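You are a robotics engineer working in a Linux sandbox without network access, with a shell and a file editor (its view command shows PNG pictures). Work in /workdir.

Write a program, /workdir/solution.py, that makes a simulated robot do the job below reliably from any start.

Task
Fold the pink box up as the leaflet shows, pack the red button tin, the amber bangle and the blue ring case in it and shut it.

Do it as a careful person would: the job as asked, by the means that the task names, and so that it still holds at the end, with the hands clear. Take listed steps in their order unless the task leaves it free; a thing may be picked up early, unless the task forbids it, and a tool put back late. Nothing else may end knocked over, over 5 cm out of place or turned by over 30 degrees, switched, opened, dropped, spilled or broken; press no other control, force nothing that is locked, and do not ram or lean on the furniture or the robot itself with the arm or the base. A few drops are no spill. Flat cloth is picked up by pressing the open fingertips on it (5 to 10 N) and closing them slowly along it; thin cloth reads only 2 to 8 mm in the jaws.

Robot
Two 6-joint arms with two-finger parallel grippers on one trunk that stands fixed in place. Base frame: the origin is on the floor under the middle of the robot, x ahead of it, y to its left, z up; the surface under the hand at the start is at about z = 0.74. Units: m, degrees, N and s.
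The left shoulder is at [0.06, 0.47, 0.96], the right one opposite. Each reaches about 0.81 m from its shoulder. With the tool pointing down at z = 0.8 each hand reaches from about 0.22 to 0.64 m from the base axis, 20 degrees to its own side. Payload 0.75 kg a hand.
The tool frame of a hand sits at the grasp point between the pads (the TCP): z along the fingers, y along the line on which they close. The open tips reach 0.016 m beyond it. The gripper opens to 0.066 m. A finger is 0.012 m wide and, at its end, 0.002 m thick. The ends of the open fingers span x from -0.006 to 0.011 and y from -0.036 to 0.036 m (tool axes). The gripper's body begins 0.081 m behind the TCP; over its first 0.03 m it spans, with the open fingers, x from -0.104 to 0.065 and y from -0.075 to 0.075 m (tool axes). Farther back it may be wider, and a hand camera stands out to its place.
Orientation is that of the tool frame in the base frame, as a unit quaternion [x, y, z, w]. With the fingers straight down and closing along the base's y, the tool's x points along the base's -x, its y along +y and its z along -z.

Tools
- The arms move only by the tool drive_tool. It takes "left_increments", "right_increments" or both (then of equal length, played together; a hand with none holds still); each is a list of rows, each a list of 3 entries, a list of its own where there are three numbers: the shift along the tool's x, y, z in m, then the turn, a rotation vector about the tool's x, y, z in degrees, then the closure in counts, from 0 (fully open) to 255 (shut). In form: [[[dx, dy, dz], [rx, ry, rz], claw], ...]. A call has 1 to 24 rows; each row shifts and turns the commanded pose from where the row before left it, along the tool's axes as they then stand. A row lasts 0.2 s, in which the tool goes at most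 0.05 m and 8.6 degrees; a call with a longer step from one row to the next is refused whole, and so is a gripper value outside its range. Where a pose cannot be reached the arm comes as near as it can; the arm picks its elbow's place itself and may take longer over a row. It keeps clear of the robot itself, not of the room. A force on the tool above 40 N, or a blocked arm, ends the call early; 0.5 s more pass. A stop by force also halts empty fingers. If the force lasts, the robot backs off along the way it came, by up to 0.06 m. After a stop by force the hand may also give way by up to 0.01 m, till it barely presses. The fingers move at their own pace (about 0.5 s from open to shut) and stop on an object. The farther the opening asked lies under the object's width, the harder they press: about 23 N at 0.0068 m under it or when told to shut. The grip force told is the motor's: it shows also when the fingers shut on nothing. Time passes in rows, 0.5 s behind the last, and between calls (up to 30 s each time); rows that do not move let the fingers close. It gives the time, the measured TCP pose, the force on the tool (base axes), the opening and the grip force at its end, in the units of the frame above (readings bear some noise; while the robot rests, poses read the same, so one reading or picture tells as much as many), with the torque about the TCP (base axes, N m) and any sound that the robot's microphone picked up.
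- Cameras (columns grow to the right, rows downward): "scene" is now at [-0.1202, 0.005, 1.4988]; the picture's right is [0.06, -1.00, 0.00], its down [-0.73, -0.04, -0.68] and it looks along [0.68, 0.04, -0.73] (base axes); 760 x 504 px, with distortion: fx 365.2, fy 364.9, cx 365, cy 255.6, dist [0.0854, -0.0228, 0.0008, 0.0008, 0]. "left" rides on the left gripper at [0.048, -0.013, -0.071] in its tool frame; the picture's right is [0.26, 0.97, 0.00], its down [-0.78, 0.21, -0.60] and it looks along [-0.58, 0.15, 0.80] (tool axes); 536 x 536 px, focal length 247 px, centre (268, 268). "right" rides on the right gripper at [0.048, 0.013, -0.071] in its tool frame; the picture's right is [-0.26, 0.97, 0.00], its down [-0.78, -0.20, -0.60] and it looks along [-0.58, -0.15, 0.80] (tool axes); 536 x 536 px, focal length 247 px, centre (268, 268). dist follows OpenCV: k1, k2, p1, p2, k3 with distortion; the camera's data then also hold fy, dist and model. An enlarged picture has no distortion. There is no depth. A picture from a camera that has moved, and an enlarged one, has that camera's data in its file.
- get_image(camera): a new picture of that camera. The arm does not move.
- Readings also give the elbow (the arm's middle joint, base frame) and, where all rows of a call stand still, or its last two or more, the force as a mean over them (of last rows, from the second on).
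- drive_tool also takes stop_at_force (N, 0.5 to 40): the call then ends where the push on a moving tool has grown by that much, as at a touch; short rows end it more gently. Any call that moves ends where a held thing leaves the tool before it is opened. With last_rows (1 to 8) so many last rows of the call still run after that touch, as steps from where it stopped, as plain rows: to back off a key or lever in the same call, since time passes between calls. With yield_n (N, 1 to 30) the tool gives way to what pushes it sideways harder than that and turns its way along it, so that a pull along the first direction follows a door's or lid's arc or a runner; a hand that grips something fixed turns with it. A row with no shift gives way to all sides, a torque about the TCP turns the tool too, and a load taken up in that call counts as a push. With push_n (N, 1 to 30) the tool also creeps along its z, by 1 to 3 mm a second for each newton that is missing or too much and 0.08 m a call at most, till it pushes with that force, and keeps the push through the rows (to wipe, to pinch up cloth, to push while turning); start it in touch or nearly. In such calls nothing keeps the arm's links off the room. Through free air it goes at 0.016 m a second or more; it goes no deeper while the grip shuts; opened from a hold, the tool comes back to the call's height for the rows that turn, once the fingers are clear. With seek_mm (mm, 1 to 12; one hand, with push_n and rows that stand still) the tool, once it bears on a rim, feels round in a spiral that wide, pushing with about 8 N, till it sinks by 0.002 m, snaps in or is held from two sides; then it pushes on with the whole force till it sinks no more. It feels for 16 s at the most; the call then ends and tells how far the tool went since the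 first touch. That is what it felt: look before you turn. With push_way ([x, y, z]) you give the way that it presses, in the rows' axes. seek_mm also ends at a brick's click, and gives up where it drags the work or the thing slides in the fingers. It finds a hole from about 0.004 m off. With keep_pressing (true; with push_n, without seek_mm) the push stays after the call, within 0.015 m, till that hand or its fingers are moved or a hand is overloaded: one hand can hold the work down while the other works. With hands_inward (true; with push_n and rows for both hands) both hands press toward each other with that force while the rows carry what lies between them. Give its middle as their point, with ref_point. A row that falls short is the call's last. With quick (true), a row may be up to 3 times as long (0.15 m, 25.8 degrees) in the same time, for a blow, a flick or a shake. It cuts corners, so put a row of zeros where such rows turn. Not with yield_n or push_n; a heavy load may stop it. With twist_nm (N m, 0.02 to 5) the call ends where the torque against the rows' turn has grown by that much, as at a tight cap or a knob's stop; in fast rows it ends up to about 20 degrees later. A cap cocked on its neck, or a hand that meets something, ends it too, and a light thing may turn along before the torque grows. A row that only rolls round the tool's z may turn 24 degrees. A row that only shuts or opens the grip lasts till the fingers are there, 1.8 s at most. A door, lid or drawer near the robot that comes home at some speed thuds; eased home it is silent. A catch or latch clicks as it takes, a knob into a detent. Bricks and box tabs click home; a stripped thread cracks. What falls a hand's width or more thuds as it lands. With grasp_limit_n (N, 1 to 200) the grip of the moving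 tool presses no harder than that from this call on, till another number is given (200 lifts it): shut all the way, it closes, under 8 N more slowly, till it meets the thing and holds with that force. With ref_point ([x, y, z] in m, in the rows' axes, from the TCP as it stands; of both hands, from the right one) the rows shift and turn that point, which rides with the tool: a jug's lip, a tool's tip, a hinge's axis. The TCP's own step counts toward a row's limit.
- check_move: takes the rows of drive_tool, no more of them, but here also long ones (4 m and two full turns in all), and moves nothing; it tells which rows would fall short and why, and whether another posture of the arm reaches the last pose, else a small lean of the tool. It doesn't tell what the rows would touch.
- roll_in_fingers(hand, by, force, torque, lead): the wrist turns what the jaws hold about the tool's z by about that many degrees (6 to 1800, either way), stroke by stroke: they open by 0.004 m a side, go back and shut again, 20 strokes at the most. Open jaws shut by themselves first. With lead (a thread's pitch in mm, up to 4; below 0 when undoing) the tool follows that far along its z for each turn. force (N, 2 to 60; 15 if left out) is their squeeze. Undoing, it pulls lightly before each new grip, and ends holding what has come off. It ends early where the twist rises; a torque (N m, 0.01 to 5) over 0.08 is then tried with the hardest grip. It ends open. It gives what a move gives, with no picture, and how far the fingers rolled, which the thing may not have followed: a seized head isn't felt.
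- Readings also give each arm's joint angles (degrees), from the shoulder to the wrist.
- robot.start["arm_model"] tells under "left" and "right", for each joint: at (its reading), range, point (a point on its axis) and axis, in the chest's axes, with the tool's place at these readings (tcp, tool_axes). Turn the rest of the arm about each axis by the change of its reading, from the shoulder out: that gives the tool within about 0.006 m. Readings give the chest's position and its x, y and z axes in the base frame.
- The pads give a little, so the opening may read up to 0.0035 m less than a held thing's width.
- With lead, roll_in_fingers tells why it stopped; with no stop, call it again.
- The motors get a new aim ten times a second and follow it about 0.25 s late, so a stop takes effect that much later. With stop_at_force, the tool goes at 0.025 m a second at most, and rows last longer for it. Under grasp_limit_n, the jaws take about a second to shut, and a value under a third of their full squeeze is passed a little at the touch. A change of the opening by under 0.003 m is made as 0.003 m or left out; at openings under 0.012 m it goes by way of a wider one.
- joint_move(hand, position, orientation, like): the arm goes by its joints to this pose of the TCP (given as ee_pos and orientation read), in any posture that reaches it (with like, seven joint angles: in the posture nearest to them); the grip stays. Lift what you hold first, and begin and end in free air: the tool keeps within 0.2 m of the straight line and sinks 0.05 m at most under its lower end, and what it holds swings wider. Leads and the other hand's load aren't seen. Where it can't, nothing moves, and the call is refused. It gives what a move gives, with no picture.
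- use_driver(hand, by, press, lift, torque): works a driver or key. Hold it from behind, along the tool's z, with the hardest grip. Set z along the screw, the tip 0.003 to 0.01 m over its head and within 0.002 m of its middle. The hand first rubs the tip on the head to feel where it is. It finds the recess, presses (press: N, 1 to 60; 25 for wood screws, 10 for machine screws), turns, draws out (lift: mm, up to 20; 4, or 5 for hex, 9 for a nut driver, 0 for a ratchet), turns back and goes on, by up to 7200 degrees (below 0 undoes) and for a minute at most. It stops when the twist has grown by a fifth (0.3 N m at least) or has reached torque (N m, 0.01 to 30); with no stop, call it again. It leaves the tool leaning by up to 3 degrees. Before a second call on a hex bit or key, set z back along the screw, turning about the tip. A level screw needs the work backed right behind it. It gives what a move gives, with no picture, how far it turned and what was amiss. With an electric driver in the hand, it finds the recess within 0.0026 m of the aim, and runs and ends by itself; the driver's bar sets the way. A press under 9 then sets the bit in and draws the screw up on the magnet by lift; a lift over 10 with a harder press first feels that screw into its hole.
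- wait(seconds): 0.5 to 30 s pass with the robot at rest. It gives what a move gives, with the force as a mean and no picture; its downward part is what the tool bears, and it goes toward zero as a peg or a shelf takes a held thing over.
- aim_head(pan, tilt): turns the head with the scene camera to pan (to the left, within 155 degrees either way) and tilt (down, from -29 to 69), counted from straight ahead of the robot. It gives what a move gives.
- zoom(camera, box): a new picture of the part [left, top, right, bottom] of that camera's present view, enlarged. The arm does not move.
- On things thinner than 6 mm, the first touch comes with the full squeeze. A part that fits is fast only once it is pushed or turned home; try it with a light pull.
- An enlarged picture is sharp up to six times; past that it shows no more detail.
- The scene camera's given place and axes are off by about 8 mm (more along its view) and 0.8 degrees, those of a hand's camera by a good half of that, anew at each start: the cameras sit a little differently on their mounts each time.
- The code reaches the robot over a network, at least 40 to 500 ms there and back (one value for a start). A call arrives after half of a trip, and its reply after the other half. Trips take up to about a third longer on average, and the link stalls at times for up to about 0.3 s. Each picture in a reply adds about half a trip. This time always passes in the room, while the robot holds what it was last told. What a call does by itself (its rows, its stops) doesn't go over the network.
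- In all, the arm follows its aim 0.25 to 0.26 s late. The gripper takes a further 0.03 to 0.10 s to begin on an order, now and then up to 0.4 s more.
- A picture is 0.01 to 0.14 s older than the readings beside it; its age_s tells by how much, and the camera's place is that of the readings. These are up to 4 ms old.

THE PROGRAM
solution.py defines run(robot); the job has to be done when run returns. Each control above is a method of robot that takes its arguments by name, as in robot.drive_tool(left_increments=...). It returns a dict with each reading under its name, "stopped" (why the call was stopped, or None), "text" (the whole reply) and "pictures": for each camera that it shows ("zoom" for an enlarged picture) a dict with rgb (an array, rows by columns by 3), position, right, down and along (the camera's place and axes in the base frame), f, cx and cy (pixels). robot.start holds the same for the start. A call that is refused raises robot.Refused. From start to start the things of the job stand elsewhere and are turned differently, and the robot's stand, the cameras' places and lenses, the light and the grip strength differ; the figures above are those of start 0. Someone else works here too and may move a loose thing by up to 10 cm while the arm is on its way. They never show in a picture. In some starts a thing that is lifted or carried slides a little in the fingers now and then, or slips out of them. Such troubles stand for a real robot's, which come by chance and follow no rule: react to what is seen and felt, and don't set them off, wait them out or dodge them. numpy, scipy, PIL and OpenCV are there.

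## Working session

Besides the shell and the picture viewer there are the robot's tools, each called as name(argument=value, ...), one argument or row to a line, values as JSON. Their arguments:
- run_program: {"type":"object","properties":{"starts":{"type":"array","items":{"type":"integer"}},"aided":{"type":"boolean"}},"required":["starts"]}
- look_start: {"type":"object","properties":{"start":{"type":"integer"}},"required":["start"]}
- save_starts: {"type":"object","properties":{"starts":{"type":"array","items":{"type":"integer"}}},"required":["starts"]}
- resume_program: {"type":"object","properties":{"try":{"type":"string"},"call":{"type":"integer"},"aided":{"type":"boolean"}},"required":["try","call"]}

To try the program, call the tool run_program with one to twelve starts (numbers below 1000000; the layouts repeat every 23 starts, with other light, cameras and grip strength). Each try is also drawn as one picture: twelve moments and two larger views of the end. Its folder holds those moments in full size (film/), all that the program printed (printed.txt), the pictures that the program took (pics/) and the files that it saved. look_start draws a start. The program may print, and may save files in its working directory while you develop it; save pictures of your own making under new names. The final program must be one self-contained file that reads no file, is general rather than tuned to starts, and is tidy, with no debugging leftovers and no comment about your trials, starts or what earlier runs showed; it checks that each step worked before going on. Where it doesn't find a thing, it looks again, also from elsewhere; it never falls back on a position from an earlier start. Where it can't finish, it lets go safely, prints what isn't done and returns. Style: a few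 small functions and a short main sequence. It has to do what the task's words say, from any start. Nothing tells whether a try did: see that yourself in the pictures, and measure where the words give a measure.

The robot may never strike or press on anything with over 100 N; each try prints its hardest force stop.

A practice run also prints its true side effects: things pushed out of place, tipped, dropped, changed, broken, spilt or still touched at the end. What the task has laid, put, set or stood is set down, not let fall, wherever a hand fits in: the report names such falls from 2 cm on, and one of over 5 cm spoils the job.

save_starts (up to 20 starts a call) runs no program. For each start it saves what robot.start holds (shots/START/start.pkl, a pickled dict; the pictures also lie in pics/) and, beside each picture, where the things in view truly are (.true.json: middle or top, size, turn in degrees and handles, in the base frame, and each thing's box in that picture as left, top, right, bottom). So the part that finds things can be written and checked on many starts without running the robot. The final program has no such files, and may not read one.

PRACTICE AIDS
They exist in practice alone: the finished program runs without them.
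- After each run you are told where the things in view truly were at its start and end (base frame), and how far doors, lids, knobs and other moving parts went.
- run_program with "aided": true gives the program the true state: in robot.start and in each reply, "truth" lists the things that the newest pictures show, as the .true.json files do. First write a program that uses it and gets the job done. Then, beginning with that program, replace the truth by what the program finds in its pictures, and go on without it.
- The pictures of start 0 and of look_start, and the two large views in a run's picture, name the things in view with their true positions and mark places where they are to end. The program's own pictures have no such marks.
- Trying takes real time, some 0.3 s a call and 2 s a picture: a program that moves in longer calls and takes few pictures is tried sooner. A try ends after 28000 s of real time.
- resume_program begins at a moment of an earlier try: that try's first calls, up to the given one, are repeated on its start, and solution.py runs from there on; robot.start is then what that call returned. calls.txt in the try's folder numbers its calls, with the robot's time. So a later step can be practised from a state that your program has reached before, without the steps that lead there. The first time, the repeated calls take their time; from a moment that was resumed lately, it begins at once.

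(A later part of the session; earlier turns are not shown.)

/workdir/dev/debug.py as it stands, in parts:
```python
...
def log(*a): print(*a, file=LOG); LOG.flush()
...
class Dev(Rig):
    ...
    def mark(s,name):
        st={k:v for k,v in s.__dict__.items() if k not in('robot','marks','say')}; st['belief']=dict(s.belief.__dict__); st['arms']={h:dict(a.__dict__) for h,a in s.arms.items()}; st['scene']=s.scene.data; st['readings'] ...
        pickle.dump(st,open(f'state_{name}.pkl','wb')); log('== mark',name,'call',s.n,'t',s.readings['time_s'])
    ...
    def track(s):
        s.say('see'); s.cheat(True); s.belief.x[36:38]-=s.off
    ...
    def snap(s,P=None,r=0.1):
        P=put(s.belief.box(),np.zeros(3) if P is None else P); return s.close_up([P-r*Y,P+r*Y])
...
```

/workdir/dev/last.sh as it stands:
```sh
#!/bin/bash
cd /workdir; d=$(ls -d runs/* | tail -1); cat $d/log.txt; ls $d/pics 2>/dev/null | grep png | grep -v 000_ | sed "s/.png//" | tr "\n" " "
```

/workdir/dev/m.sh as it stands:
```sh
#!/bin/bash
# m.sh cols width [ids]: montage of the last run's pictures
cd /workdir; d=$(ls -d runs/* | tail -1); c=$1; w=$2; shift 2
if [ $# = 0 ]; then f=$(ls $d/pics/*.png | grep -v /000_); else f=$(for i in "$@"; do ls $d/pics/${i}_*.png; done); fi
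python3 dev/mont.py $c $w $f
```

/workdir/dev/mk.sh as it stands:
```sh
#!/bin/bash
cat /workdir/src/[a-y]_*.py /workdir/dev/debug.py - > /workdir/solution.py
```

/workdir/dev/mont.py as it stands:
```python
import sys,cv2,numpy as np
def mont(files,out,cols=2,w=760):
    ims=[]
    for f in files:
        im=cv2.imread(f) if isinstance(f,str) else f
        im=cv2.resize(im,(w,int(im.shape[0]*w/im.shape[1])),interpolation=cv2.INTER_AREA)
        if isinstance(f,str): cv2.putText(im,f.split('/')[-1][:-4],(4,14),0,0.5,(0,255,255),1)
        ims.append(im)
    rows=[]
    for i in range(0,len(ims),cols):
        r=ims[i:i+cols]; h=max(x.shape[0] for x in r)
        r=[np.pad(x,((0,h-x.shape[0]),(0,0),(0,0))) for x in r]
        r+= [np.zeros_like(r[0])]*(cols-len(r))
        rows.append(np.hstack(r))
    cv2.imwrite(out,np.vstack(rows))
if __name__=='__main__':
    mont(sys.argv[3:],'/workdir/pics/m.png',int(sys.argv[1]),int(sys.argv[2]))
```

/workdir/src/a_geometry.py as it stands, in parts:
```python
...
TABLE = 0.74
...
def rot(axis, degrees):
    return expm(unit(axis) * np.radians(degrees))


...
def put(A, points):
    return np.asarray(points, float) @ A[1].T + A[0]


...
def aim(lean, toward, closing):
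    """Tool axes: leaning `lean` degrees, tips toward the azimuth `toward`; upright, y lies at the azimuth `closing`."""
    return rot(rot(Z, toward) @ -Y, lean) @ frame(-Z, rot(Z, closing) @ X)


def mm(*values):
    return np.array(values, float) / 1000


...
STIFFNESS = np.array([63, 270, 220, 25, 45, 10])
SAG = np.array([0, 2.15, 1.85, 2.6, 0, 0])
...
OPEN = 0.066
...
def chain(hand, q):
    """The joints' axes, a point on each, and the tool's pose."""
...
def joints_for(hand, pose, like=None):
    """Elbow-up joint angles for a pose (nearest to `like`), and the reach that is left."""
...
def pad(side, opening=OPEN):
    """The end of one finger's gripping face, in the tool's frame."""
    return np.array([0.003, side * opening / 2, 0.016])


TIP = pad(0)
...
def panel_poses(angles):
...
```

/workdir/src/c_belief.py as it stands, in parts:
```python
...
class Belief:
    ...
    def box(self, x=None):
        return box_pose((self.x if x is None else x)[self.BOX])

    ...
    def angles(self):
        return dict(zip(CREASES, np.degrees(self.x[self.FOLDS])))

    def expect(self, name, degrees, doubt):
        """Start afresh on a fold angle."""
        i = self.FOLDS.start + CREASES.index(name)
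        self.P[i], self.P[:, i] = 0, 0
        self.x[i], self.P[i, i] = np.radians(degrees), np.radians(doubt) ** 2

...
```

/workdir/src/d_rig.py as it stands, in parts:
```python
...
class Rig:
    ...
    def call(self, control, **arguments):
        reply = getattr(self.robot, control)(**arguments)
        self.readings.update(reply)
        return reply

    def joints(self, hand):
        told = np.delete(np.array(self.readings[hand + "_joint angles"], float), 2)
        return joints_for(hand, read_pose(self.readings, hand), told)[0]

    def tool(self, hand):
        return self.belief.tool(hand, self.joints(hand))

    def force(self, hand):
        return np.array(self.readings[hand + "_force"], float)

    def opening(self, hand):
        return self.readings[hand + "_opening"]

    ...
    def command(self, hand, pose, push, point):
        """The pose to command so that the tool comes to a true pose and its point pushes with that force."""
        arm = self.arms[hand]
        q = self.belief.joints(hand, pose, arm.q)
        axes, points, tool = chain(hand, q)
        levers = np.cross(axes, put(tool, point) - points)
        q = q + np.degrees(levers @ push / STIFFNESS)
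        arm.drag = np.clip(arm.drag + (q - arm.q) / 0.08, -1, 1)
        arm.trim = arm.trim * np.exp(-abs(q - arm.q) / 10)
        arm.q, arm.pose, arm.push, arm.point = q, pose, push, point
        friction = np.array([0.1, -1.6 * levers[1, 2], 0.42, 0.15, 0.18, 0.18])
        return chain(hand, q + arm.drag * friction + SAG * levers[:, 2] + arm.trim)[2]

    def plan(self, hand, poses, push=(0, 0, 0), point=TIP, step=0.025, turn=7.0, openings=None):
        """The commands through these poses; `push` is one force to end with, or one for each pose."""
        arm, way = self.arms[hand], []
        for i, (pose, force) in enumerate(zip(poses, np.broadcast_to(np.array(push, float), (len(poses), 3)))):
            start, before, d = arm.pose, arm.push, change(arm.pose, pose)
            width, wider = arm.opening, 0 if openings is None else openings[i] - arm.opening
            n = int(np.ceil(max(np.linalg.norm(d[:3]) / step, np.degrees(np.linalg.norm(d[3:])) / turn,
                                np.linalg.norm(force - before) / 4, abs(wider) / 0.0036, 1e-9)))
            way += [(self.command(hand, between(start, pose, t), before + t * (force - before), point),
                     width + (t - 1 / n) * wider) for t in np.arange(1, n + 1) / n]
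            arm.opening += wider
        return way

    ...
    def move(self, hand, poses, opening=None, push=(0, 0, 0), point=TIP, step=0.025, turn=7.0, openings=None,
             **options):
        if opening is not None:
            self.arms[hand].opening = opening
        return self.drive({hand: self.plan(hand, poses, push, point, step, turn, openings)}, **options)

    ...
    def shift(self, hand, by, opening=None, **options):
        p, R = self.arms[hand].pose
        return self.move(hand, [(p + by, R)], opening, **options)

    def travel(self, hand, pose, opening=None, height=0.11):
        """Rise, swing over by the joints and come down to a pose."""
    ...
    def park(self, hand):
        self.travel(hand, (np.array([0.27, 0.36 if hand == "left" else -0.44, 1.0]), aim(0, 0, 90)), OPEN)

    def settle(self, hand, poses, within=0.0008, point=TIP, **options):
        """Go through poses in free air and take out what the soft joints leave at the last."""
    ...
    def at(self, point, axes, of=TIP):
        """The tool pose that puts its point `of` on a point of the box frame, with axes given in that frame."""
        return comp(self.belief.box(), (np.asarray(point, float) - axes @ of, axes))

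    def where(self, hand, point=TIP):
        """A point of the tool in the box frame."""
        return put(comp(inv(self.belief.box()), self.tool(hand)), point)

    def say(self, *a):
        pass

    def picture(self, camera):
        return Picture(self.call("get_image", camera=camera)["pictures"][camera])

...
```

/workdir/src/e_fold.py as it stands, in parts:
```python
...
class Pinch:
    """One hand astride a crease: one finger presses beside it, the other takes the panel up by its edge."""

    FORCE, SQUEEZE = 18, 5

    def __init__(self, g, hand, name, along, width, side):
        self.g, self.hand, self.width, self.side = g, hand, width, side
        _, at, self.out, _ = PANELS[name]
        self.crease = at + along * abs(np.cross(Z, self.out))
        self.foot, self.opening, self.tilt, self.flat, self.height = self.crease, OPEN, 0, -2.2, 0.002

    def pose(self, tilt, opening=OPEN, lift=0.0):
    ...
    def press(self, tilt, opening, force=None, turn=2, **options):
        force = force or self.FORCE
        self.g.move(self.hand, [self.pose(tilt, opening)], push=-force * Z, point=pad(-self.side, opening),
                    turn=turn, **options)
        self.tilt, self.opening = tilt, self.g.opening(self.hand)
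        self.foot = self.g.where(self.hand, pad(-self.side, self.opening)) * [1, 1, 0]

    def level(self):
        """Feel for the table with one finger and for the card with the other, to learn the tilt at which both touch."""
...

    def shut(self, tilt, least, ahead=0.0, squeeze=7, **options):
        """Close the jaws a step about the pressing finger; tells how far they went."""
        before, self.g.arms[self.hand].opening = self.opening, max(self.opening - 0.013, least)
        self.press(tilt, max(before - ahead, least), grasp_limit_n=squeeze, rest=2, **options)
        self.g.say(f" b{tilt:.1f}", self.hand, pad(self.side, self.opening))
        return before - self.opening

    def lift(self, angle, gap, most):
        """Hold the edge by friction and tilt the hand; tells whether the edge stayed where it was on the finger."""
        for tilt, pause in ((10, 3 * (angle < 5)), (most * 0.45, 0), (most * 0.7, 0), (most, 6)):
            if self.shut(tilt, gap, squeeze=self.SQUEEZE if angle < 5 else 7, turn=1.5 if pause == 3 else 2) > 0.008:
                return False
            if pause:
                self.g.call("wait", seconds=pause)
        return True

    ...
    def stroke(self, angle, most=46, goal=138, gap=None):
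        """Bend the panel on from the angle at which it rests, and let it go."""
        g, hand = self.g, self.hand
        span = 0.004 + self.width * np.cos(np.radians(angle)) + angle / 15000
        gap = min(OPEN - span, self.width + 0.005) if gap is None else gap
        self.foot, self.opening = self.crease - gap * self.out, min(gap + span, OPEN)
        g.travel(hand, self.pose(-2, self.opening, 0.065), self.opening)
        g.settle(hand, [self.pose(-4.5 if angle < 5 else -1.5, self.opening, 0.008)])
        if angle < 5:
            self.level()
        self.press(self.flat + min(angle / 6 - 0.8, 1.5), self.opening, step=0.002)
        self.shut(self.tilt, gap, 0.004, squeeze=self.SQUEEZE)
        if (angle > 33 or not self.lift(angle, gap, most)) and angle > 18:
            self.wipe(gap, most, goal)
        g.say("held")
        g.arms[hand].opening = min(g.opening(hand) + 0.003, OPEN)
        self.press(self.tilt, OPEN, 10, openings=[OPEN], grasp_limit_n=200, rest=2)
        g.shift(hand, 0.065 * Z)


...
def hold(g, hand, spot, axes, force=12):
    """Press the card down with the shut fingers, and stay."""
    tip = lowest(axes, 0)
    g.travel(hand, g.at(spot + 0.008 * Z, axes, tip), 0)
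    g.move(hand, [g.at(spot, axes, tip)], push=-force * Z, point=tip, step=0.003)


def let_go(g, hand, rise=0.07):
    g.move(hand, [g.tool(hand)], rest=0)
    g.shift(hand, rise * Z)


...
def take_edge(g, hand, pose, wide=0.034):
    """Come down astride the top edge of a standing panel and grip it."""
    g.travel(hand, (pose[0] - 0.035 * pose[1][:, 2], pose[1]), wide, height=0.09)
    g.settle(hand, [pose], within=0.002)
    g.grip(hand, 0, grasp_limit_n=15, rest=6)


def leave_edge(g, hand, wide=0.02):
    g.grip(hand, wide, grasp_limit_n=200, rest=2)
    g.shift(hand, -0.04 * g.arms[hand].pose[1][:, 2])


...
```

```bash
cd /workdir; cp runs/052_start5/state_end.pkl dev/state.pkl; python3 - <<'E'
s=open('src/e_fold.py').read()
s=s.replace("FORCE, SQUEEZE = 18, 5","FORCE, SQUEEZE = 18, 9")
s=s.replace("""            if self.shut(tilt, gap, squeeze=self.SQUEEZE if angle < 5 else 7, turn=1.5 if pause == 3 else 2) > 0.008:""",
"""            if self.shut(tilt, gap, force=23 if tilt == 10 else 20, turn=1.5 if pause == 3 else 2) > 0.008:""")
s=s.replace("def shut(self, tilt, least, ahead=0.0, squeeze=7, **options):","def shut(self, tilt, least, ahead=0.0, **options):")
s=s.replace("grasp_limit_n=squeeze, rest=2","grasp_limit_n=self.SQUEEZE, rest=2")
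s=s.replace("self.shut(self.tilt, gap, 0.004, squeeze=self.SQUEEZE)","self.shut(self.tilt, gap, 0.004, force=23)")
open('src/e_fold.py','w').write(s)
open('src/g_lid.py','w').write('''

# ---------------------------------------------------------------- the lid


def on_lid(back, lid, out, depth=-1):
    """The point of the lid that lies `out` mm from its crease and `depth` mm inside, at these fold angles."""
    return put(panel_poses({"back": back, "lid": lid})["lid"], mm(0, -128.3 - out, depth))


def raise_lid(g, angle=56):
    """Lift the lid by its flap, so that it stays off the table."""
    def pose(angle):
        return g.at(on_lid(angle, 0, 142, 30), rot(X, -0.8 * angle) @ aim(0, 0, 90))

    take_edge(g, "right", pose(0))
    g.move("right", [pose(a) for a in np.linspace(0, angle, 9)], step=0.015, rest=2)
    g.say("raised", "right")
    g.call("wait", seconds=5)
    g.move("right", [pose(a) for a in np.linspace(angle, 30, 4)], step=0.015, rest=0)
    leave_edge(g, "right")


def swing_lid(g):
    """Push the lid up from behind with the shut fingers, and over until its flap is in the box."""
    def go(*steps, **options):
        g.move("right", [g.at(p, aim(lean, 90, 90), pad(0) + 0.002 * Y) for p, lean in steps], step=0.012, turn=3, rest=2, **options)
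        g.say("lid", "right")

    def under(angle, clear=0.0):
        return on_lid(angle, 0, 142) + 0.03 * rot(X, 33) @ -Z - clear * Y, 55

    start = g.belief.angles["back"]
    g.travel("right", g.at(under(start, 0.03)[0], aim(55, 90, 90)), 0, height=0.2)
    go(*(under(a) for a in np.linspace(start, 50, 4)))
    go((on_lid(62, 0, 112), 55), (on_lid(76, 0, 100), 52))
    go((on_lid(84, 4, 70), 48), (on_lid(90, 10, 50), 46))
    for lid, out in ((25, 54), (38, 60), (50, 68), (62, 80), (72, 92)):
        go((on_lid(90, lid, out), 55 - lid / 4))
    g.mark("ajar")
    go((on_lid(90, 77, 100), 35))
    go((on_lid(90, 82, 106), 35))
    g.move("left", [g.tool("left")], rest=0)
    g.shift("left", mm(0, 40, 40))
    go((on_lid(90, 86, 112), 35))
    go((on_lid(90, 90, 118), 35), push=-4 * Z)
    go((on_lid(90, 90, 118), 35), push=-10 * Z)
    g.snap(mm(0, 0, 20), 0.12)
    let_go(g, "right", 0.1)
''')
E
dev/mk.sh <<'E'
def see(g): g.snap(mm(0,-100,0),0.2); g.track()
def main(g):
    for i in range(5):
        Pinch(g,'right','far wing',-.214,0.0443,-1).stroke(g.belief.angles['far wing'],goal=160); see(g)
        if g.belief.angles['far wing']>80: break
    g.mark('wings')
    hold(g,'left',mm(0,72.5,54.5),aim(46,-90,0),16); g.say('hold','left')
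    raise_lid(g); see(g); g.mark('raised')
    swing_lid(g); g.park('right'); g.park('left'); see(g)
E
```

```text
(no output)
```

resume_program(
  try="052_start5",
  call=612,
  aided=true,
)

```text
start 5: the program ran to its end; ended at 1572 s after 98 calls; force stops 2, the hardest at 91 N; side effects: none; picture: runs/053_start5/film.png
truly, at the start (base frame, m): pink box middle [0.416, -0.016, 0.741], turned 178.0 degrees; red button tin middle [0.443, 0.259, 0.749], turned -97.0 degrees; pink box inside top [0.416, -0.017, 0.742], turned 178.0 degrees; amber bangle middle [0.56, 0.279, 0.749], turned -93.0 degrees; blue ring case middle [0.59, 0.191, 0.752], turned 130.0 degrees; pink box right side middle [0.303, -0.012, 0.741], turned to -0.0 degrees (shut 90.0, open 0.0); pink box right back ear middle [0.3, -0.114, 0.741], turned to 0.0 degrees (shut 90.0, open 0.0); pink box inner wall middle [0.421, 0.144, 0.741], turned to -0.0 degrees (shut 90.0, open 0.0); small folded orange t-shirt middle [0.44, 0.485, 0.771], turned -89.0 degrees; pink box wall top middle [0.42, 0.115, 0.741], turned to -0.0 degrees (shut 90.0, open 0.0); pink box right front ear middle [0.307, 0.09, 0.741], turned to -0.0 degrees (shut 90.0, open 0.0); pink box back wall middle [0.412, -0.118, 0.741], turned to -0.0 degrees (shut 90.0, open 0.0); pink box right lid wing middle [0.307, -0.215, 0.741], turned to 0.0 degrees (shut 90.0, open 0.0); small folded blue t-shirt middle [0.443, 0.489, 0.75], turned -91.0 degrees; pink box front wall middle [0.419, 0.086, 0.741], turned to -0.0 degrees (shut 90.0, open 0.0); pink box lid middle [0.409, -0.215, 0.741], turned to 0.0 degrees (shut 90.0, open 0.0)
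truly, at the end (base frame, m): pink box middle [0.361, -0.001, 0.741], turned 169.0 degrees; red button tin middle [0.443, 0.259, 0.749], turned -97.0 degrees; pink box inside top [0.36, -0.002, 0.742], turned 169.0 degrees; amber bangle middle [0.56, 0.279, 0.749], turned -93.0 degrees; blue ring case middle [0.59, 0.191, 0.752], turned 130.0 degrees; small folded orange t-shirt middle [0.44, 0.485, 0.771], turned -89.0 degrees; small folded blue t-shirt middle [0.443, 0.489, 0.75], turned -91.0 degrees; pink box lid flap middle [0.344, -0.087, 0.942], turned to 18.2 degrees (shut 90.0, open 0.0); pink box right front ear middle [0.318, 0.082, 0.768], turned to 89.6 degrees (shut 90.0, open 0.0); pink box wall top middle [0.375, 0.071, 0.794], turned to 81.5 degrees (shut 90.0, open 0.0); pink box lid middle [0.341, -0.103, 0.851], turned to 48.2 degrees (shut 90.0, open 0.0); pink box front wall middle [0.375, 0.074, 0.768], turned to 89.5 degrees (shut 90.0, open 0.0); pink box left lid wing middle [0.441, -0.123, 0.855], turned to -2.1 degrees (shut 90.0, open 0.0); pink box inner wall middle [0.374, 0.068, 0.769], turned to 97.7 degrees (shut 90.0, open 0.0); pink box right lid wing middle [0.263, -0.067, 0.852], turned to 87.9 degrees (shut 90.0, open 0.0); pink box right side middle [0.276, 0.016, 0.768], turned to 89.1 degrees (shut 90.0, open 0.0)
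truly, parts that move: pink box right side turns from 90 (shut) to 0 (open) degrees: -0 at the start, -0 to 89.1 on the way, 89.1 at the end; pink box right back ear turns from 90 (shut) to 0 (open) degrees: 0 at the start, 0 to 104.5 on the way, 89.9 at the end; pink box inner wall turns from 90 (shut) to 0 (open) degrees: -0 at the start, -0 to 97.7 on the way, 97.7 at the end; pink box wall top turns from 90 (shut) to 0 (open) degrees: -0 at the start, -0 to 81.5 on the way, 81.5 at the end; pink box right front ear turns from 90 (shut) to 0 (open) degrees: -0 at the start, -0 to 90.8 on the way, 89.6 at the end; pink box back wall turns from 90 (shut) to 0 (open) degrees: -0 at the start, -0.1 to 91 on the way, 85.8 at the end; pink box right lid wing turns from 90 (shut) to 0 (open) degrees: 0 at the start, 0 to 87.9 on the way, 87.9 at the end; pink box front wall turns from 90 (shut) to 0 (open) degrees: -0 at the start, -0 to 90.5 on the way, 89.5 at the end
```

```bash
cd /workdir; dev/last.sh | cut -c1-140
```

```text
621  b-3.1  r [ 129.5 -214.5   -1.6] F[ 1.  2. 31.] op62/6  box[-2  0  1]0 
622  b10.0  r [ 127.2 -214.5   12.3] F[ 7.  3. 12.] op61/7 fW=18 box[-2  0  1]0 
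624  b20.7  r [ 113.5 -216.1   18.6] F[4. 3. 8.] op49/0 fW=5.6 box[-3  0  1]0 
624 held     box[-3  0  1]0 
627 see      box[-4  0  1]0 
634  b-2.1  r [ 124.9 -215.3   -0.7] F[ 2.  3. 16.] op63/9 fW=6.6 box[-4  1  1]0 
635  b10.0  r [ 121.3 -216.4   12.3] F[ 5.  4. 11.] op60/5 fW=23 box[-4  1  1]-1 
636  b20.7  r [ 106.9 -219.2   18. ] F[5. 2. 6.] op48/0 fW=8.4 box[-6  0  1]-2 
636 held     box[-6  0  1]-2 
639 see      box[-7  0  1]-3 
646  b-1.6  r [ 126.9 -216.2    0.3] F[ 4.  4. 15.] op64/5 fW=10 box[-4  1  1]0 
647  b10.0  r [ 123.  -217.    12.4] F[ 6.  2. 10.] op62/6 fW=26 box[-4  1  1]0 
648  b20.7  r [ 110.2 -220.7   19.3] F[5. 2. 5.] op50/0 fW=11 box[-7  0  1]-2 
648 held     box[-7  0  1]-2 
651 see      box[-8  0  1]-2 
658  b-1.2  r [ 124.5 -216.4    0.5] F[ 2.  2. 15.] op62/8 fW=12 box[-4  1  1]0 
659  b10.0  r [ 120.7 -217.2   11.9] F[ 6.  5. 10.] op60/6 fW=28 box[-4  0  1]-1 
660  b20.7  r [ 108.6 -220.9   18.5] F[5. 4. 5.] op48/0 fW=12 box[-7  0  1]-3 
660 held     box[-7  0  1]-3 
663 see      box[-8  0  1]-3 
670  b-0.9  r [ 124.6 -216.7    0.5] F[ 1.  2. 17.] op62/8 fW=14 box[-4  1  1]0 
671  b10.0  r [ 116.3 -219.4   10.5] F[4. 2. 6.] op51/3 fW=24 box[-6  1  1]-2 
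671 held     box[-6  1  1]-2 
674 see     fW=12 box[-8  1  1]-2 
== mark wings call 674 t 1485.0
676 hold    l [ 0.7 71.7 57.4] F[-3.  4. 24.] op0/26 nFE=91 front=90 box[-4  1  1]0 
683 raised  r [   1.7 -162.   184. ] F[-1. -5.  0.] op1/17 nBE=86 lid=13 flap=75 box[-4  1  1]0 
688 see     nBE=86 flap=83 fBE=85 box[-4  1  1]0 
== mark raised call 688 t 1522.9
   STOP 689 stopped in row 22 (right hand): the force on the tool passed its limit at 91 N (the readings are from after th
   STOP 690 stopped in row 3 (right hand): the force on the tool passed its limit at 60 N (the readings are from after the
690 lid     r [   2.7 -278.3    7.7] F[-2. -1.  7.] op0/0 nFE=90 front=90 box[-4  0  1]0 
691 lid     r [   2.1 -115.   150.3] F[-0. -3.  1.] op0/0 back=67 lid=8.7 box[-3 -1  6]0 4
692 lid     r [  2.5 -68.8 105.8] F[-2. -2.  2.] op0/0 nBE=90 back=89 lid=7.4 fBE=90 box[-3 -1  6]0 3
693 lid     r [  4.6 -56.5 106.4] F[-1. -4.  2.] op0/0 nFE=91 back=90 front=90 lid=18 box[-3  0  7]0 4
694 lid     r [  5.4 -42.5 104.2] F[-2. -5.  1.] op0/0 lid=33 box[-2 -1  9]0 6
695 lid     r [  4.9 -26.5 101.3] F[-1. -4.  2.] op0/0 lid=48 box[-2 -1  9]0 6
696 lid     r [ 2.7 -7.2 96.1] F[-1. -3.  2.] op0/0 lid=57 box[-3  3  1]-1 
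697 lid     r [ 9.5  7.5 91.8] F[ -3. -10.   9.] op0/0 nFE=91 front=90 lid=62 flap=85 box[ 4 10  1]-1 
== mark ajar call 697 t 1546.2
698 lid     r [16.7 15.6 91.7] F[ -5. -17.  18.] op0/1 fBE=92 box[13 16  1]0 
699 lid     r [22.8 23.2 91.8] F[ -6. -23.  24.] op0/1 nBE=104 flap=87 fBE=104 box[20 22  1]0 
702 lid     r [ 6.  34.5 69.4] F[-1. -3.  2.] op0/0 nBE=90 nFE=90 front=90 lid=79 flap=6.8 fW=3.7 fBE=90 box[ 9 30  1]-3 
703 lid     r [ 5.5 38.2 56.7] F[-1. -5.  4.] op0/0 lid=88 box[ 8 32  1]-3 
704 lid     r [ 5.4 37.9 55.9] F[ 3.  0. 12.] op0/0  box[ 8 33  1]-3 
710 see     back=86 lid=48 flap=18 box[ 8 34  1]-2 
== mark end call 710 t 1571.3
682_zoom 698_zoom 710_zoom 722_zoom 735_zoom 746_zoom 760_zoom 778_zoom 783_zoom 
```

```bash
cd /workdir; python3 - <<'E'
s=open('src/d_rig.py').read()
s=s.replace("""        friction = np.array([0.1, -1.6 * levers[1, 2], 0.42, 0.15, 0.18, 0.18])
""","""        load = np.clip(1 + push[2] / 20, 0.3, 1)
        friction = np.array([0.1, -1.6 * levers[1, 2] * load, 0.42 * load, 0.15, 0.18, 0.18])
""")
s=s.replace("""        for i, (pose, force) in enumerate(zip(poses, np.broadcast_to(np.array(push, float), (len(poses), 3)))):
""","""        for i, (pose, force) in enumerate(zip(poses, np.broadcast_to(np.array(push, float), (len(poses), 3)))):
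            pose = pose[0] + max(TABLE - 0.004 - put(pose, TIP)[2], 0) * Z, pose[1]
""")
open('src/d_rig.py','w').write(s)
s=open('src/e_fold.py').read()
s=s.replace("FORCE, SQUEEZE = 18, 9","FORCE, SQUEEZE = 24, 8")
s=s.replace("force=23 if tilt == 10 else 20, ","").replace(", 0.004, force=23)",", 0.004)")
open('src/e_fold.py','w').write(s)
s=open('src/g_lid.py').read()
s=s.replace("""    leave_edge(g, "right")
""","""    leave_edge(g, "right")
    g.belief.expect("back", 0.62 * (angle - 12), 8)
""")
open('src/g_lid.py','w').write(s)
E
dev/mk.sh <<'E'
def see(g): g.snap(mm(0,-100,0),0.2); g.track()
def main(g):
    for i in range(5):
        Pinch(g,'right','far wing',-.214,0.0443,-1).stroke(g.belief.angles['far wing'],goal=160); see(g)
        if g.belief.angles['far wing']>80: break
    else: return
    g.mark('wings')
    hold(g,'left',mm(0,72.5,54.5),aim(46,-90,0),16); g.say('hold','left')
    raise_lid(g); g.mark('raised')
    swing_lid(g); g.park('right'); g.park('left'); see(g)
E
```

```text
(no output)
```

resume_program(
  try="052_start5",
  call=612,
  aided=true,
)

```text
start 5: the program ran to its end; ended at 1544 s after 69 calls; force stops 0; side effects: flat box lid is still touched; picture: runs/054_start5/film.png
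truly, at the start (base frame, m): pink box middle [0.416, -0.016, 0.741], turned 178.0 degrees; red button tin middle [0.443, 0.259, 0.749], turned -97.0 degrees; pink box inside top [0.416, -0.017, 0.742], turned 178.0 degrees; amber bangle middle [0.56, 0.279, 0.749], turned -93.0 degrees; blue ring case middle [0.59, 0.191, 0.752], turned 130.0 degrees; pink box right side middle [0.303, -0.012, 0.741], turned to -0.0 degrees (shut 90.0, open 0.0); pink box right back ear middle [0.3, -0.114, 0.741], turned to 0.0 degrees (shut 90.0, open 0.0); pink box inner wall middle [0.421, 0.144, 0.741], turned to -0.0 degrees (shut 90.0, open 0.0); small folded orange t-shirt middle [0.44, 0.485, 0.771], turned -89.0 degrees; pink box wall top middle [0.42, 0.115, 0.741], turned to -0.0 degrees (shut 90.0, open 0.0); pink box right front ear middle [0.307, 0.09, 0.741], turned to -0.0 degrees (shut 90.0, open 0.0); pink box back wall middle [0.412, -0.118, 0.741], turned to -0.0 degrees (shut 90.0, open 0.0); pink box right lid wing middle [0.307, -0.215, 0.741], turned to 0.0 degrees (shut 90.0, open 0.0); small folded blue t-shirt middle [0.443, 0.489, 0.75], turned -91.0 degrees; pink box front wall middle [0.419, 0.086, 0.741], turned to -0.0 degrees (shut 90.0, open 0.0); pink box lid middle [0.409, -0.215, 0.741], turned to 0.0 degrees (shut 90.0, open 0.0)
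truly, at the end (base frame, m): pink box middle [0.319, -0.039, 0.806], turned 170.0 degrees; red button tin middle [0.443, 0.259, 0.749], turned -97.0 degrees; pink box inside top [0.318, -0.04, 0.807], turned 170.0 degrees; amber bangle middle [0.56, 0.279, 0.749], turned -93.0 degrees; blue ring case middle [0.59, 0.191, 0.752], turned 130.0 degrees; pink box left lid wing middle [0.373, -0.253, 0.831], turned to 74.4 degrees (shut 90.0, open 0.0); pink box lid middle [0.286, -0.235, 0.817], turned to -5.0 degrees (shut 90.0, open 0.0); pink box lid flap middle [0.275, -0.306, 0.838], turned to 89.0 degrees (shut 90.0, open 0.0); pink box left back ear middle [0.366, -0.12, 0.837], turned to 84.0 degrees (shut 90.0, open 0.0); pink box back wall middle [0.302, -0.139, 0.817], turned to -2.5 degrees (shut 90.0, open 0.0); pink box right lid wing middle [0.205, -0.225, 0.843], turned to 87.3 degrees (shut 90.0, open 0.0); pink box right back ear middle [0.251, -0.1, 0.845], turned to 84.8 degrees (shut 90.0, open 0.0); pink box left side middle [0.406, -0.05, 0.827], turned to 89.0 degrees (shut 90.0, open 0.0); pink box right side middle [0.235, -0.022, 0.837], turned to 88.8 degrees (shut 90.0, open 0.0); pink box inner wall middle [0.332, 0.032, 0.825], turned to 97.6 degrees (shut 90.0, open 0.0); pink box wall top middle [0.334, 0.038, 0.85], turned to 81.5 degrees (shut 90.0, open 0.0)
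truly, parts that move: pink box right side turns from 90 (shut) to 0 (open) degrees: -0 at the start, -0 to 88.8 on the way, 88.8 at the end; pink box right back ear turns from 90 (shut) to 0 (open) degrees: 0 at the start, 0 to 85 on the way, 84.8 at the end; pink box inner wall turns from 90 (shut) to 0 (open) degrees: -0 at the start, -0 to 97.6 on the way, 97.6 at the end; pink box wall top turns from 90 (shut) to 0 (open) degrees: -0 at the start, -0 to 81.5 on the way, 81.5 at the end; pink box right front ear turns from 90 (shut) to 0 (open) degrees: -0 at the start, -0 to -0 on the way, -0 at the end; pink box back wall turns from 90 (shut) to 0 (open) degrees: -0 at the start, -2.6 to 1.8 on the way, -2.5 at the end; pink box right lid wing turns from 90 (shut) to 0 (open) degrees: 0 at the start, 0 to 87.8 on the way, 87.3 at the end; pink box front wall turns from 90 (shut) to 0 (open) degrees: -0 at the start, -0 to -0 on the way, -0 at the end
```

```bash
cd /workdir; dev/last.sh | cut -c1-140
```

```text
621  b-3.4  r [ 130.2 -214.3   -1.6] F[-2.  2. 21.] op62/5  box[-3  0  1]0 
622  b10.0  r [ 127.5 -214.1   11.6] F[ 4.  2. 16.] op59/8 fW=17 box[-3  0  1]0 
624  b20.7  r [ 122.9 -214.3   21.9] F[ 6.  2. 13.] op57/6 fW=31 box[-3  0  1]0 
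625  b32.2  r [ 110.5 -215.3   25.8] F[ 1.  1. 13.] op45/0 fW=15 box[-3  0  1]0 
625 held     box[-3  0  1]0 
628 see      box[-4 -1  1]0 
635  b-0.7  r [ 123.9 -215.5    0.5] F[-0.  1. 22.] op61/6 fW=16 box[-4  1  1]0 
636  b10.0  r [ 121.2 -215.5   11.4] F[ 2.  1. 16.] op59/5 fW=32 box[-4  1  1]0 
637  b20.7  r [ 115.4 -215.6   21.4] F[ 8.  4. 11.] op55/5 fW=46 box[-4  1  1]0 
638  b32.2  r [ 103.2 -217.7   24.6] F[4. 1. 7.] op42/3 fW=51 box[-10   1   1]-2 
638 held     box[-10   1   1]-2 
641 see     fW=25 box[-12   1   1]-2 
648  b-0.7  r [ 121.2 -216.2    0.2] F[-5. -1. 22.] op60/9  box[-4  1  1]0 
649  b10.0  r [ 117.  -216.1   11.3] F[ 2.  1. 17.] op56/8 fW=42 box[-4  1  1]0 
650  b20.7  r [ 107.3 -217.7   17.8] F[ 6.  3. 10.] op45/4 fW=53 box[-7  2  1]-1 
651 wiped   r [  90.4 -217.9   31.2] F[ 5. -3. 24.] op36/13 fW=71 box[-10   3   1]-3 
652 held     box[-10   3   1]-3 
655 see     fW=40 box[-10  -3  18]-2 13
662  b-0.7  r [ 113.5 -216.3    0.5] F[-4. -1. 24.] op56/5 fW=43 box[-3 -7  1]0 
664 wiped   r [  63.1 -216.1    9. ] F[ 4. -0.  9.] op9/0 fW=126 box[-10  -4   1]-3 
665 held     box[-10  -4   1]-3 
668 see     back=-2.6 lid=-5.2 fW=74 box[-12  -2  66]-2 7
675  b-0.7  r [  92.5 -217.6    0. ] F[-5.  0. 25.] op56/4  box[-24   3   1]-6 
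677 wiped   r [  48.7 -215.9   14.4] F[ 4.  1. 12.] op16/0 fW=113 box[-24   2   1]-6 
678 held     box[-24   2   1]-6 
681 see     lid=-5.0 fW=74 box[-27   1  65]-5 7
== mark end call 681 t 1543.5
683_zoom 699_zoom 712_zoom 727_zoom 740_zoom 754_zoom 
```

```bash
cd /workdir; dev/mk.sh <<'E'
def see(g): g.snap(mm(0,-100,0),0.2); g.track()
def dump(g,p):
    h='right'; a=g.arms[h]; q=g.joints(h); qc=joints_for(h,a.command,q)[0]; ax,pts,T=chain(h,q)
    F=g.force(h); M=np.array(g.readings[h+'_moment']); tau=-(np.cross(ax,T[0]-pts)@F+ax@M)
    qp=g.belief.joints(h,a.pose,q); lv=np.cross(ax,put(T,a.point)-pts)
    log('   q',q.round(0),'plan-q',(qp-q).round(1),'cmd-q',(qc-q).round(1),'\n     tau',tau.round(2),'want',(lv@a.push).round(2),'K*d',(np.radians(qc-q-SAG*lv[:,2])*STIFFNESS).round(2),'M',M)
def main(g):
    p=Pinch(g,'right','far wing',-.214,0.0443,-1); hand='right'
    gap=0.0177
    p.foot, p.opening = p.crease - gap * p.out, OPEN
    g.travel(hand, p.pose(-2, p.opening, 0.065), p.opening)
    g.settle(hand, [p.pose(-4.5, p.opening, 0.008)])
    p.level()
    p.press(p.flat - 0.8, p.opening, step=0.002)
    p.shut(p.tilt, gap, 0.004); dump(g,p)
    for t in (5,12,20,28,36):
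        p.shut(t,gap); dump(g,p)
    g.call('wait',seconds=3); dump(g,p)
    g.arms[hand].opening = min(g.opening(hand) + 0.003, OPEN)
    p.press(p.tilt, OPEN, 10, openings=[OPEN], grasp_limit_n=200, rest=2)
    g.shift(hand, 0.065 * Z); see(g)
E
```

```text
(no output)
```

resume_program(
  try="052_start5",
  call=612,
  aided=true,
)

```text
start 5: the program ran to its end; ended at 1408 s after 18 calls; force stops 0; side effects: none; picture: runs/055_start5/film.png
truly, at the start (base frame, m): pink box middle [0.416, -0.016, 0.741], turned 178.0 degrees; red button tin middle [0.443, 0.259, 0.749], turned -97.0 degrees; pink box inside top [0.416, -0.017, 0.742], turned 178.0 degrees; amber bangle middle [0.56, 0.279, 0.749], turned -93.0 degrees; blue ring case middle [0.59, 0.191, 0.752], turned 130.0 degrees; pink box right side middle [0.303, -0.012, 0.741], turned to -0.0 degrees (shut 90.0, open 0.0); pink box right back ear middle [0.3, -0.114, 0.741], turned to 0.0 degrees (shut 90.0, open 0.0); pink box inner wall middle [0.421, 0.144, 0.741], turned to -0.0 degrees (shut 90.0, open 0.0); small folded orange t-shirt middle [0.44, 0.485, 0.771], turned -89.0 degrees; pink box wall top middle [0.42, 0.115, 0.741], turned to -0.0 degrees (shut 90.0, open 0.0); pink box right front ear middle [0.307, 0.09, 0.741], turned to -0.0 degrees (shut 90.0, open 0.0); pink box back wall middle [0.412, -0.118, 0.741], turned to -0.0 degrees (shut 90.0, open 0.0); pink box right lid wing middle [0.307, -0.215, 0.741], turned to 0.0 degrees (shut 90.0, open 0.0); small folded blue t-shirt middle [0.443, 0.489, 0.75], turned -91.0 degrees; pink box front wall middle [0.419, 0.086, 0.741], turned to -0.0 degrees (shut 90.0, open 0.0); pink box lid middle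 [0.409, -0.215, 0.741], turned to 0.0 degrees (shut 90.0, open 0.0)
truly, at the end (base frame, m): pink box middle [0.365, -0.032, 0.741], turned -179.0 degrees; red button tin middle [0.443, 0.259, 0.749], turned -97.0 degrees; pink box inside top [0.365, -0.033, 0.743], turned -179.0 degrees; amber bangle middle [0.56, 0.279, 0.749], turned -93.0 degrees; blue ring case middle [0.59, 0.191, 0.752], turned 130.0 degrees; pink box left lid wing middle [0.472, -0.232, 0.745], turned to 11.3 degrees (shut 90.0, open 0.0); pink box lid flap middle [0.372, -0.303, 0.763], turned to 89.3 degrees (shut 90.0, open 0.0); pink box lid middle [0.37, -0.231, 0.741], turned to 0.0 degrees (shut 90.0, open 0.0); pink box left back ear middle [0.425, -0.106, 0.768], turned to 84.1 degrees (shut 90.0, open 0.0); pink box back wall middle [0.368, -0.134, 0.741], turned to -0.0 degrees (shut 90.0, open 0.0); pink box right lid wing middle [0.287, -0.237, 0.761], turned to 87.8 degrees (shut 90.0, open 0.0); pink box right back ear middle [0.309, -0.109, 0.768], turned to 85.0 degrees (shut 90.0, open 0.0); pink box left side middle [0.452, -0.03, 0.768], turned to 89.1 degrees (shut 90.0, open 0.0); pink box right side middle [0.278, -0.034, 0.768], turned to 88.8 degrees (shut 90.0, open 0.0); pink box left front ear middle [0.421, 0.042, 0.768], turned to 89.6 degrees (shut 90.0, open 0.0); pink box wall top middle [0.363, 0.041, 0.794], turned to 81.5 degrees (shut 90.0, open 0.0)
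truly, parts that move: pink box right side turns from 90 (shut) to 0 (open) degrees: -0 at the start, -0 to 88.8 on the way, 88.8 at the end; pink box right back ear turns from 90 (shut) to 0 (open) degrees: 0 at the start, 0 to 85 on the way, 85 at the end; pink box inner wall turns from 90 (shut) to 0 (open) degrees: -0 at the start, -0 to 97.6 on the way, 97.6 at the end; pink box wall top turns from 90 (shut) to 0 (open) degrees: -0 at the start, -0 to 81.5 on the way, 81.5 at the end; pink box right front ear turns from 90 (shut) to 0 (open) degrees: -0 at the start, -0 to -0 on the way, -0 at the end; pink box back wall turns from 90 (shut) to 0 (open) degrees: -0 at the start, -0 to -0 on the way, -0 at the end; pink box right lid wing turns from 90 (shut) to 0 (open) degrees: 0 at the start, 0 to 87.8 on the way, 87.8 at the end; pink box front wall turns from 90 (shut) to 0 (open) degrees: -0 at the start, -0 to -0 on the way, -0 at the end
```

```bash
cd /workdir; dev/last.sh | cut -c1-170
```

```text
621  b-3.4  r [ 130.3 -214.1   -1.6] F[ 1.  2. 21.] op61/8  box[-2  0  1]0 
   q [ 29.  42.  87.   2.  53. -65.] plan-q [-0.1  0.3 -0.5  0.8  1.3 -0.2] cmd-q [-0.5  2.   0.4  0.2  0.1 -0.3] 
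     tau [-0.84  9.54  4.82 -0.45 -0.31  0.03] want [ 0.   10.56  4.71 -0.32 -0.9  -0.01] K*d [-0.58 13.83  3.08  0.08  0.09 -0.05] M [-0.1   0.47  0.04]
622  b5.0   r [ 129.7 -214.1    6.5] F[ 2.  1. 19.] op61/6 fW=11 box[-2  0  1]0 
   q [ 30.  38.  95.  -3.  44. -60.] plan-q [ 0.   0.2 -0.3 -0.2  0.5  0.4] cmd-q [-0.2  1.6  0.7 -0.4 -0.1  0.6] 
     tau [ 0.03  8.59  4.67 -0.09  0.    0.03] want [ 0.   10.56  5.04 -0.09 -0.3   0.  ] K*d [-0.27 12.12  4.13 -0.19 -0.05  0.1 ] M [-0.1   0.78  0.03]
623  b12.0  r [ 127.7 -214.1   14.2] F[ 4.  2. 16.] op60/9 fW=20 box[-2  0  1]0 
   q [ 32.  34. 101. -10.  34. -52.] plan-q [ 0.1  0.3 -0.6 -0.2  1.   0.6] cmd-q [-0.1  1.7  0.4  0.   1.1  0.9] 
     tau [0.24 7.55 5.1  0.24 0.84 0.06] want [ 0.   10.55  5.31  0.14  0.25  0.01] K*d [-0.14 12.24  3.23  0.02  0.83  0.15] M [-0.12  0.59  0.04]
624  b20.0  r [ 124.2 -214.    22. ] F[ 6.  3. 14.] op59/5 fW=31 box[-2  0  1]0 
   q [ 34.  32. 108. -25.  26. -36.] plan-q [-0.1  0.1 -0.4  0.5  0.6 -0.3] cmd-q [-0.2  1.4  0.7  1.3  1.1  0. ] 
     tau [-0.18  7.39  5.97  0.49  1.47  0.07] want [ 0.   10.53  5.53  0.43  0.56  0.03] K*d [-0.26 11.22  4.35  0.6   0.85  0.01] M [-0.09  0.4   0.05]
625  b28.0  r [ 110.7 -215.3   23.1] F[ 2.  2. 13.] op46/0 fW=11 box[-2  0  1]1 
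   q [ 37.  30. 114. -52.  21.  -7.] plan-q [-0.3 -0.1 -0.6  0.3  0.  -1.9] cmd-q [-0.4  1.2  0.6  1.6  0.  -1.5] 
     tau [-0.3   6.1   4.1   0.39  0.36 -0.06] want [ 0.   10.41  5.54  0.66  0.12  0.04] K*d [-0.44  9.84  3.87  0.73  0.04 -0.26] M [-0.16  0.24 -0.15]
626  b36.0  r [  99.1 -215.2   22. ] F[ 4.  0. 12.] op35/0  box[-1 -1  1]1 
   q [ 40.  30. 120. -87.  21.  30.] plan-q [ 0.3 -0.  -0.4 -0.3  1.3 -0.9] cmd-q [ 0.3  1.5  0.7  1.5 -0.3 -0.4] 
     tau [ 0.62  5.57  3.93  0.6  -0.84  0.03] want [ 0.   10.4   5.56  0.81 -1.28  0.04] K*d [ 0.31 11.31  4.36  0.71 -0.25 -0.07] M [-0.03  0.09  0.02]
   q [ 40.  30. 120. -87.  21.  31.] plan-q [ 0.2 -0.1 -0.5  0.1  1.  -1.2] cmd-q [ 0.2  1.4  0.6  1.8 -0.6 -0.8] 
     tau [ 0.37  5.83  4.7   0.72 -0.71  0.02] want [ 0.   10.39  5.54  0.82 -1.31  0.04] K*d [ 0.17 11.12  4.13  0.84 -0.47 -0.14] M [0.   0.02 0.02]
630 see      box[-3 -1  1]0 
== mark end call 630 t 1407.3
683_zoom 701_zoom 
```

```bash
cd /workdir; python3 dev/mont.py 2 700 runs/054_start5/pics/727_zoom.png runs/054_start5/pics/740_zoom.png
```

```text
(no output)
```

View /workdir/pics/m.png

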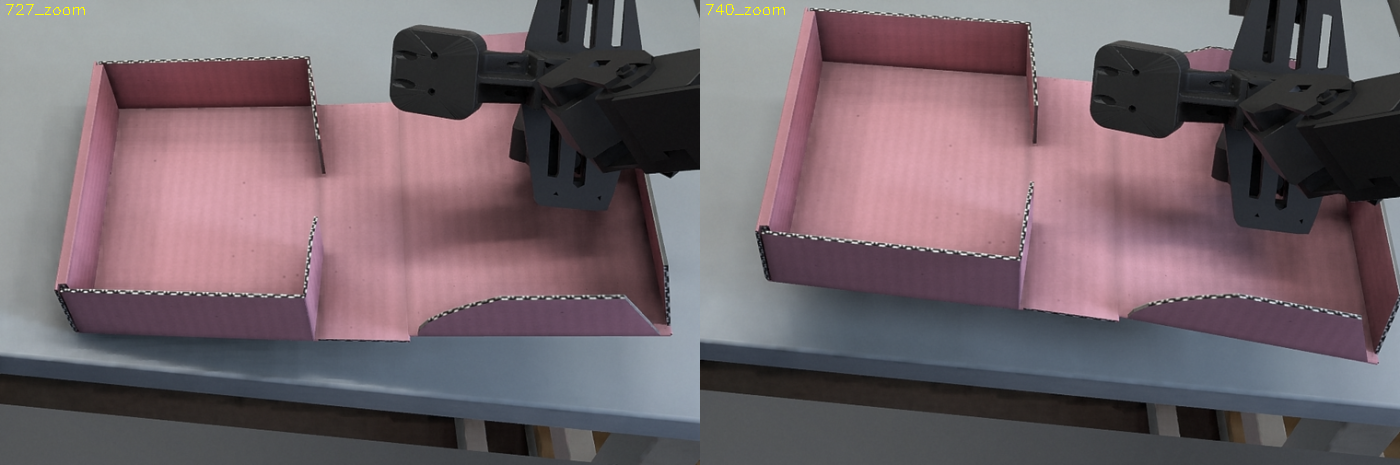

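```bash
cd /workdir; dev/mk.sh <<'E'
def main(g):
    log(g.opening('right'), g.readings['right_gripper_force'], (g.where('right',pad(1,g.opening('right')))*1000).round(), (g.where('right',pad(-1,g.opening('right')))*1000).round())
    g.picture('right')
    g.travel('left',(np.array([0.42,0.0,0.93]),aim(55,-95,0))); g.picture('left')
E
```

```text
(no output)
```

resume_program(
  try="054_start5",
  call=668,
  aided=true,
)

```text
start 5: the program ran to its end; ended at 1513 s after 3 calls; force stops 0; side effects: flat box lid is still touched; picture: runs/056_start5/film.png
truly, at the start (base frame, m): pink box middle [0.416, -0.016, 0.741], turned 178.0 degrees; red button tin middle [0.443, 0.259, 0.749], turned -97.0 degrees; pink box inside top [0.416, -0.017, 0.742], turned 178.0 degrees; amber bangle middle [0.56, 0.279, 0.749], turned -93.0 degrees; blue ring case middle [0.59, 0.191, 0.752], turned 130.0 degrees; pink box right side middle [0.303, -0.012, 0.741], turned to -0.0 degrees (shut 90.0, open 0.0); pink box right back ear middle [0.3, -0.114, 0.741], turned to 0.0 degrees (shut 90.0, open 0.0); pink box inner wall middle [0.421, 0.144, 0.741], turned to -0.0 degrees (shut 90.0, open 0.0); small folded orange t-shirt middle [0.44, 0.485, 0.771], turned -89.0 degrees; pink box wall top middle [0.42, 0.115, 0.741], turned to -0.0 degrees (shut 90.0, open 0.0); pink box right front ear middle [0.307, 0.09, 0.741], turned to -0.0 degrees (shut 90.0, open 0.0); pink box back wall middle [0.412, -0.118, 0.741], turned to -0.0 degrees (shut 90.0, open 0.0); pink box right lid wing middle [0.307, -0.215, 0.741], turned to 0.0 degrees (shut 90.0, open 0.0); small folded blue t-shirt middle [0.443, 0.489, 0.75], turned -91.0 degrees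; pink box front wall middle [0.419, 0.086, 0.741], turned to -0.0 degrees (shut 90.0, open 0.0); pink box lid middle [0.409, -0.215, 0.741], turned to 0.0 degrees (shut 90.0, open 0.0)
truly, at the end (base frame, m): pink box middle [0.342, -0.038, 0.819], turned 175.0 degrees; red button tin middle [0.443, 0.259, 0.749], turned -97.0 degrees; pink box inside top [0.342, -0.039, 0.821], turned 175.0 degrees; amber bangle middle [0.56, 0.279, 0.749], turned -93.0 degrees; blue ring case middle [0.59, 0.191, 0.752], turned 130.0 degrees; pink box left lid wing middle [0.416, -0.248, 0.832], turned to 74.3 degrees (shut 90.0, open 0.0); pink box lid middle [0.327, -0.236, 0.831], turned to -5.2 degrees (shut 90.0, open 0.0); pink box lid flap middle [0.325, -0.308, 0.851], turned to 89.0 degrees (shut 90.0, open 0.0); pink box wall top middle [0.358, 0.04, 0.862], turned to 81.5 degrees (shut 90.0, open 0.0); pink box left side middle [0.432, -0.043, 0.827], turned to 89.0 degrees (shut 90.0, open 0.0); pink box inner wall middle [0.352, 0.034, 0.838], turned to 97.6 degrees (shut 90.0, open 0.0); pink box front wall middle [0.352, 0.04, 0.836], turned to 89.5 degrees (shut 90.0, open 0.0); pink box left back ear middle [0.399, -0.115, 0.842], turned to 84.1 degrees (shut 90.0, open 0.0); pink box back wall middle [0.335, -0.139, 0.83], turned to -2.6 degrees (shut 90.0, open 0.0); pink box right front ear middle [0.296, 0.042, 0.849], turned to 89.6 degrees (shut 90.0, open 0.0); pink box right lid wing middle [0.25, -0.233, 0.867], turned to 87.4 degrees (shut 90.0, open 0.0)
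truly, parts that move: pink box right side turns from 90 (shut) to 0 (open) degrees: -0 at the start, -0 to 88.8 on the way, 88.8 at the end; pink box right back ear turns from 90 (shut) to 0 (open) degrees: 0 at the start, 0 to 85 on the way, 84.8 at the end; pink box inner wall turns from 90 (shut) to 0 (open) degrees: -0 at the start, -0 to 97.6 on the way, 97.6 at the end; pink box wall top turns from 90 (shut) to 0 (open) degrees: -0 at the start, -0 to 81.5 on the way, 81.5 at the end; pink box right front ear turns from 90 (shut) to 0 (open) degrees: -0 at the start, -0 to 89.6 on the way, 89.6 at the end; pink box back wall turns from 90 (shut) to 0 (open) degrees: -0 at the start, -2.6 to 1.8 on the way, -2.6 at the end; pink box right lid wing turns from 90 (shut) to 0 (open) degrees: 0 at the start, 0 to 87.8 on the way, 87.4 at the end; pink box front wall turns from 90 (shut) to 0 (open) degrees: -0 at the start, -0 to 89.5 on the way, 89.5 at the end
```

```bash
cd /workdir; dev/last.sh | cut -c1-170; dev/m.sh 2 536
```

```text
0.0659 0.2 [  30. -222.   75.] [  75. -225.  123.]
== mark end call 615 t 1512.5
741_zoom 742_right 744_left 
```

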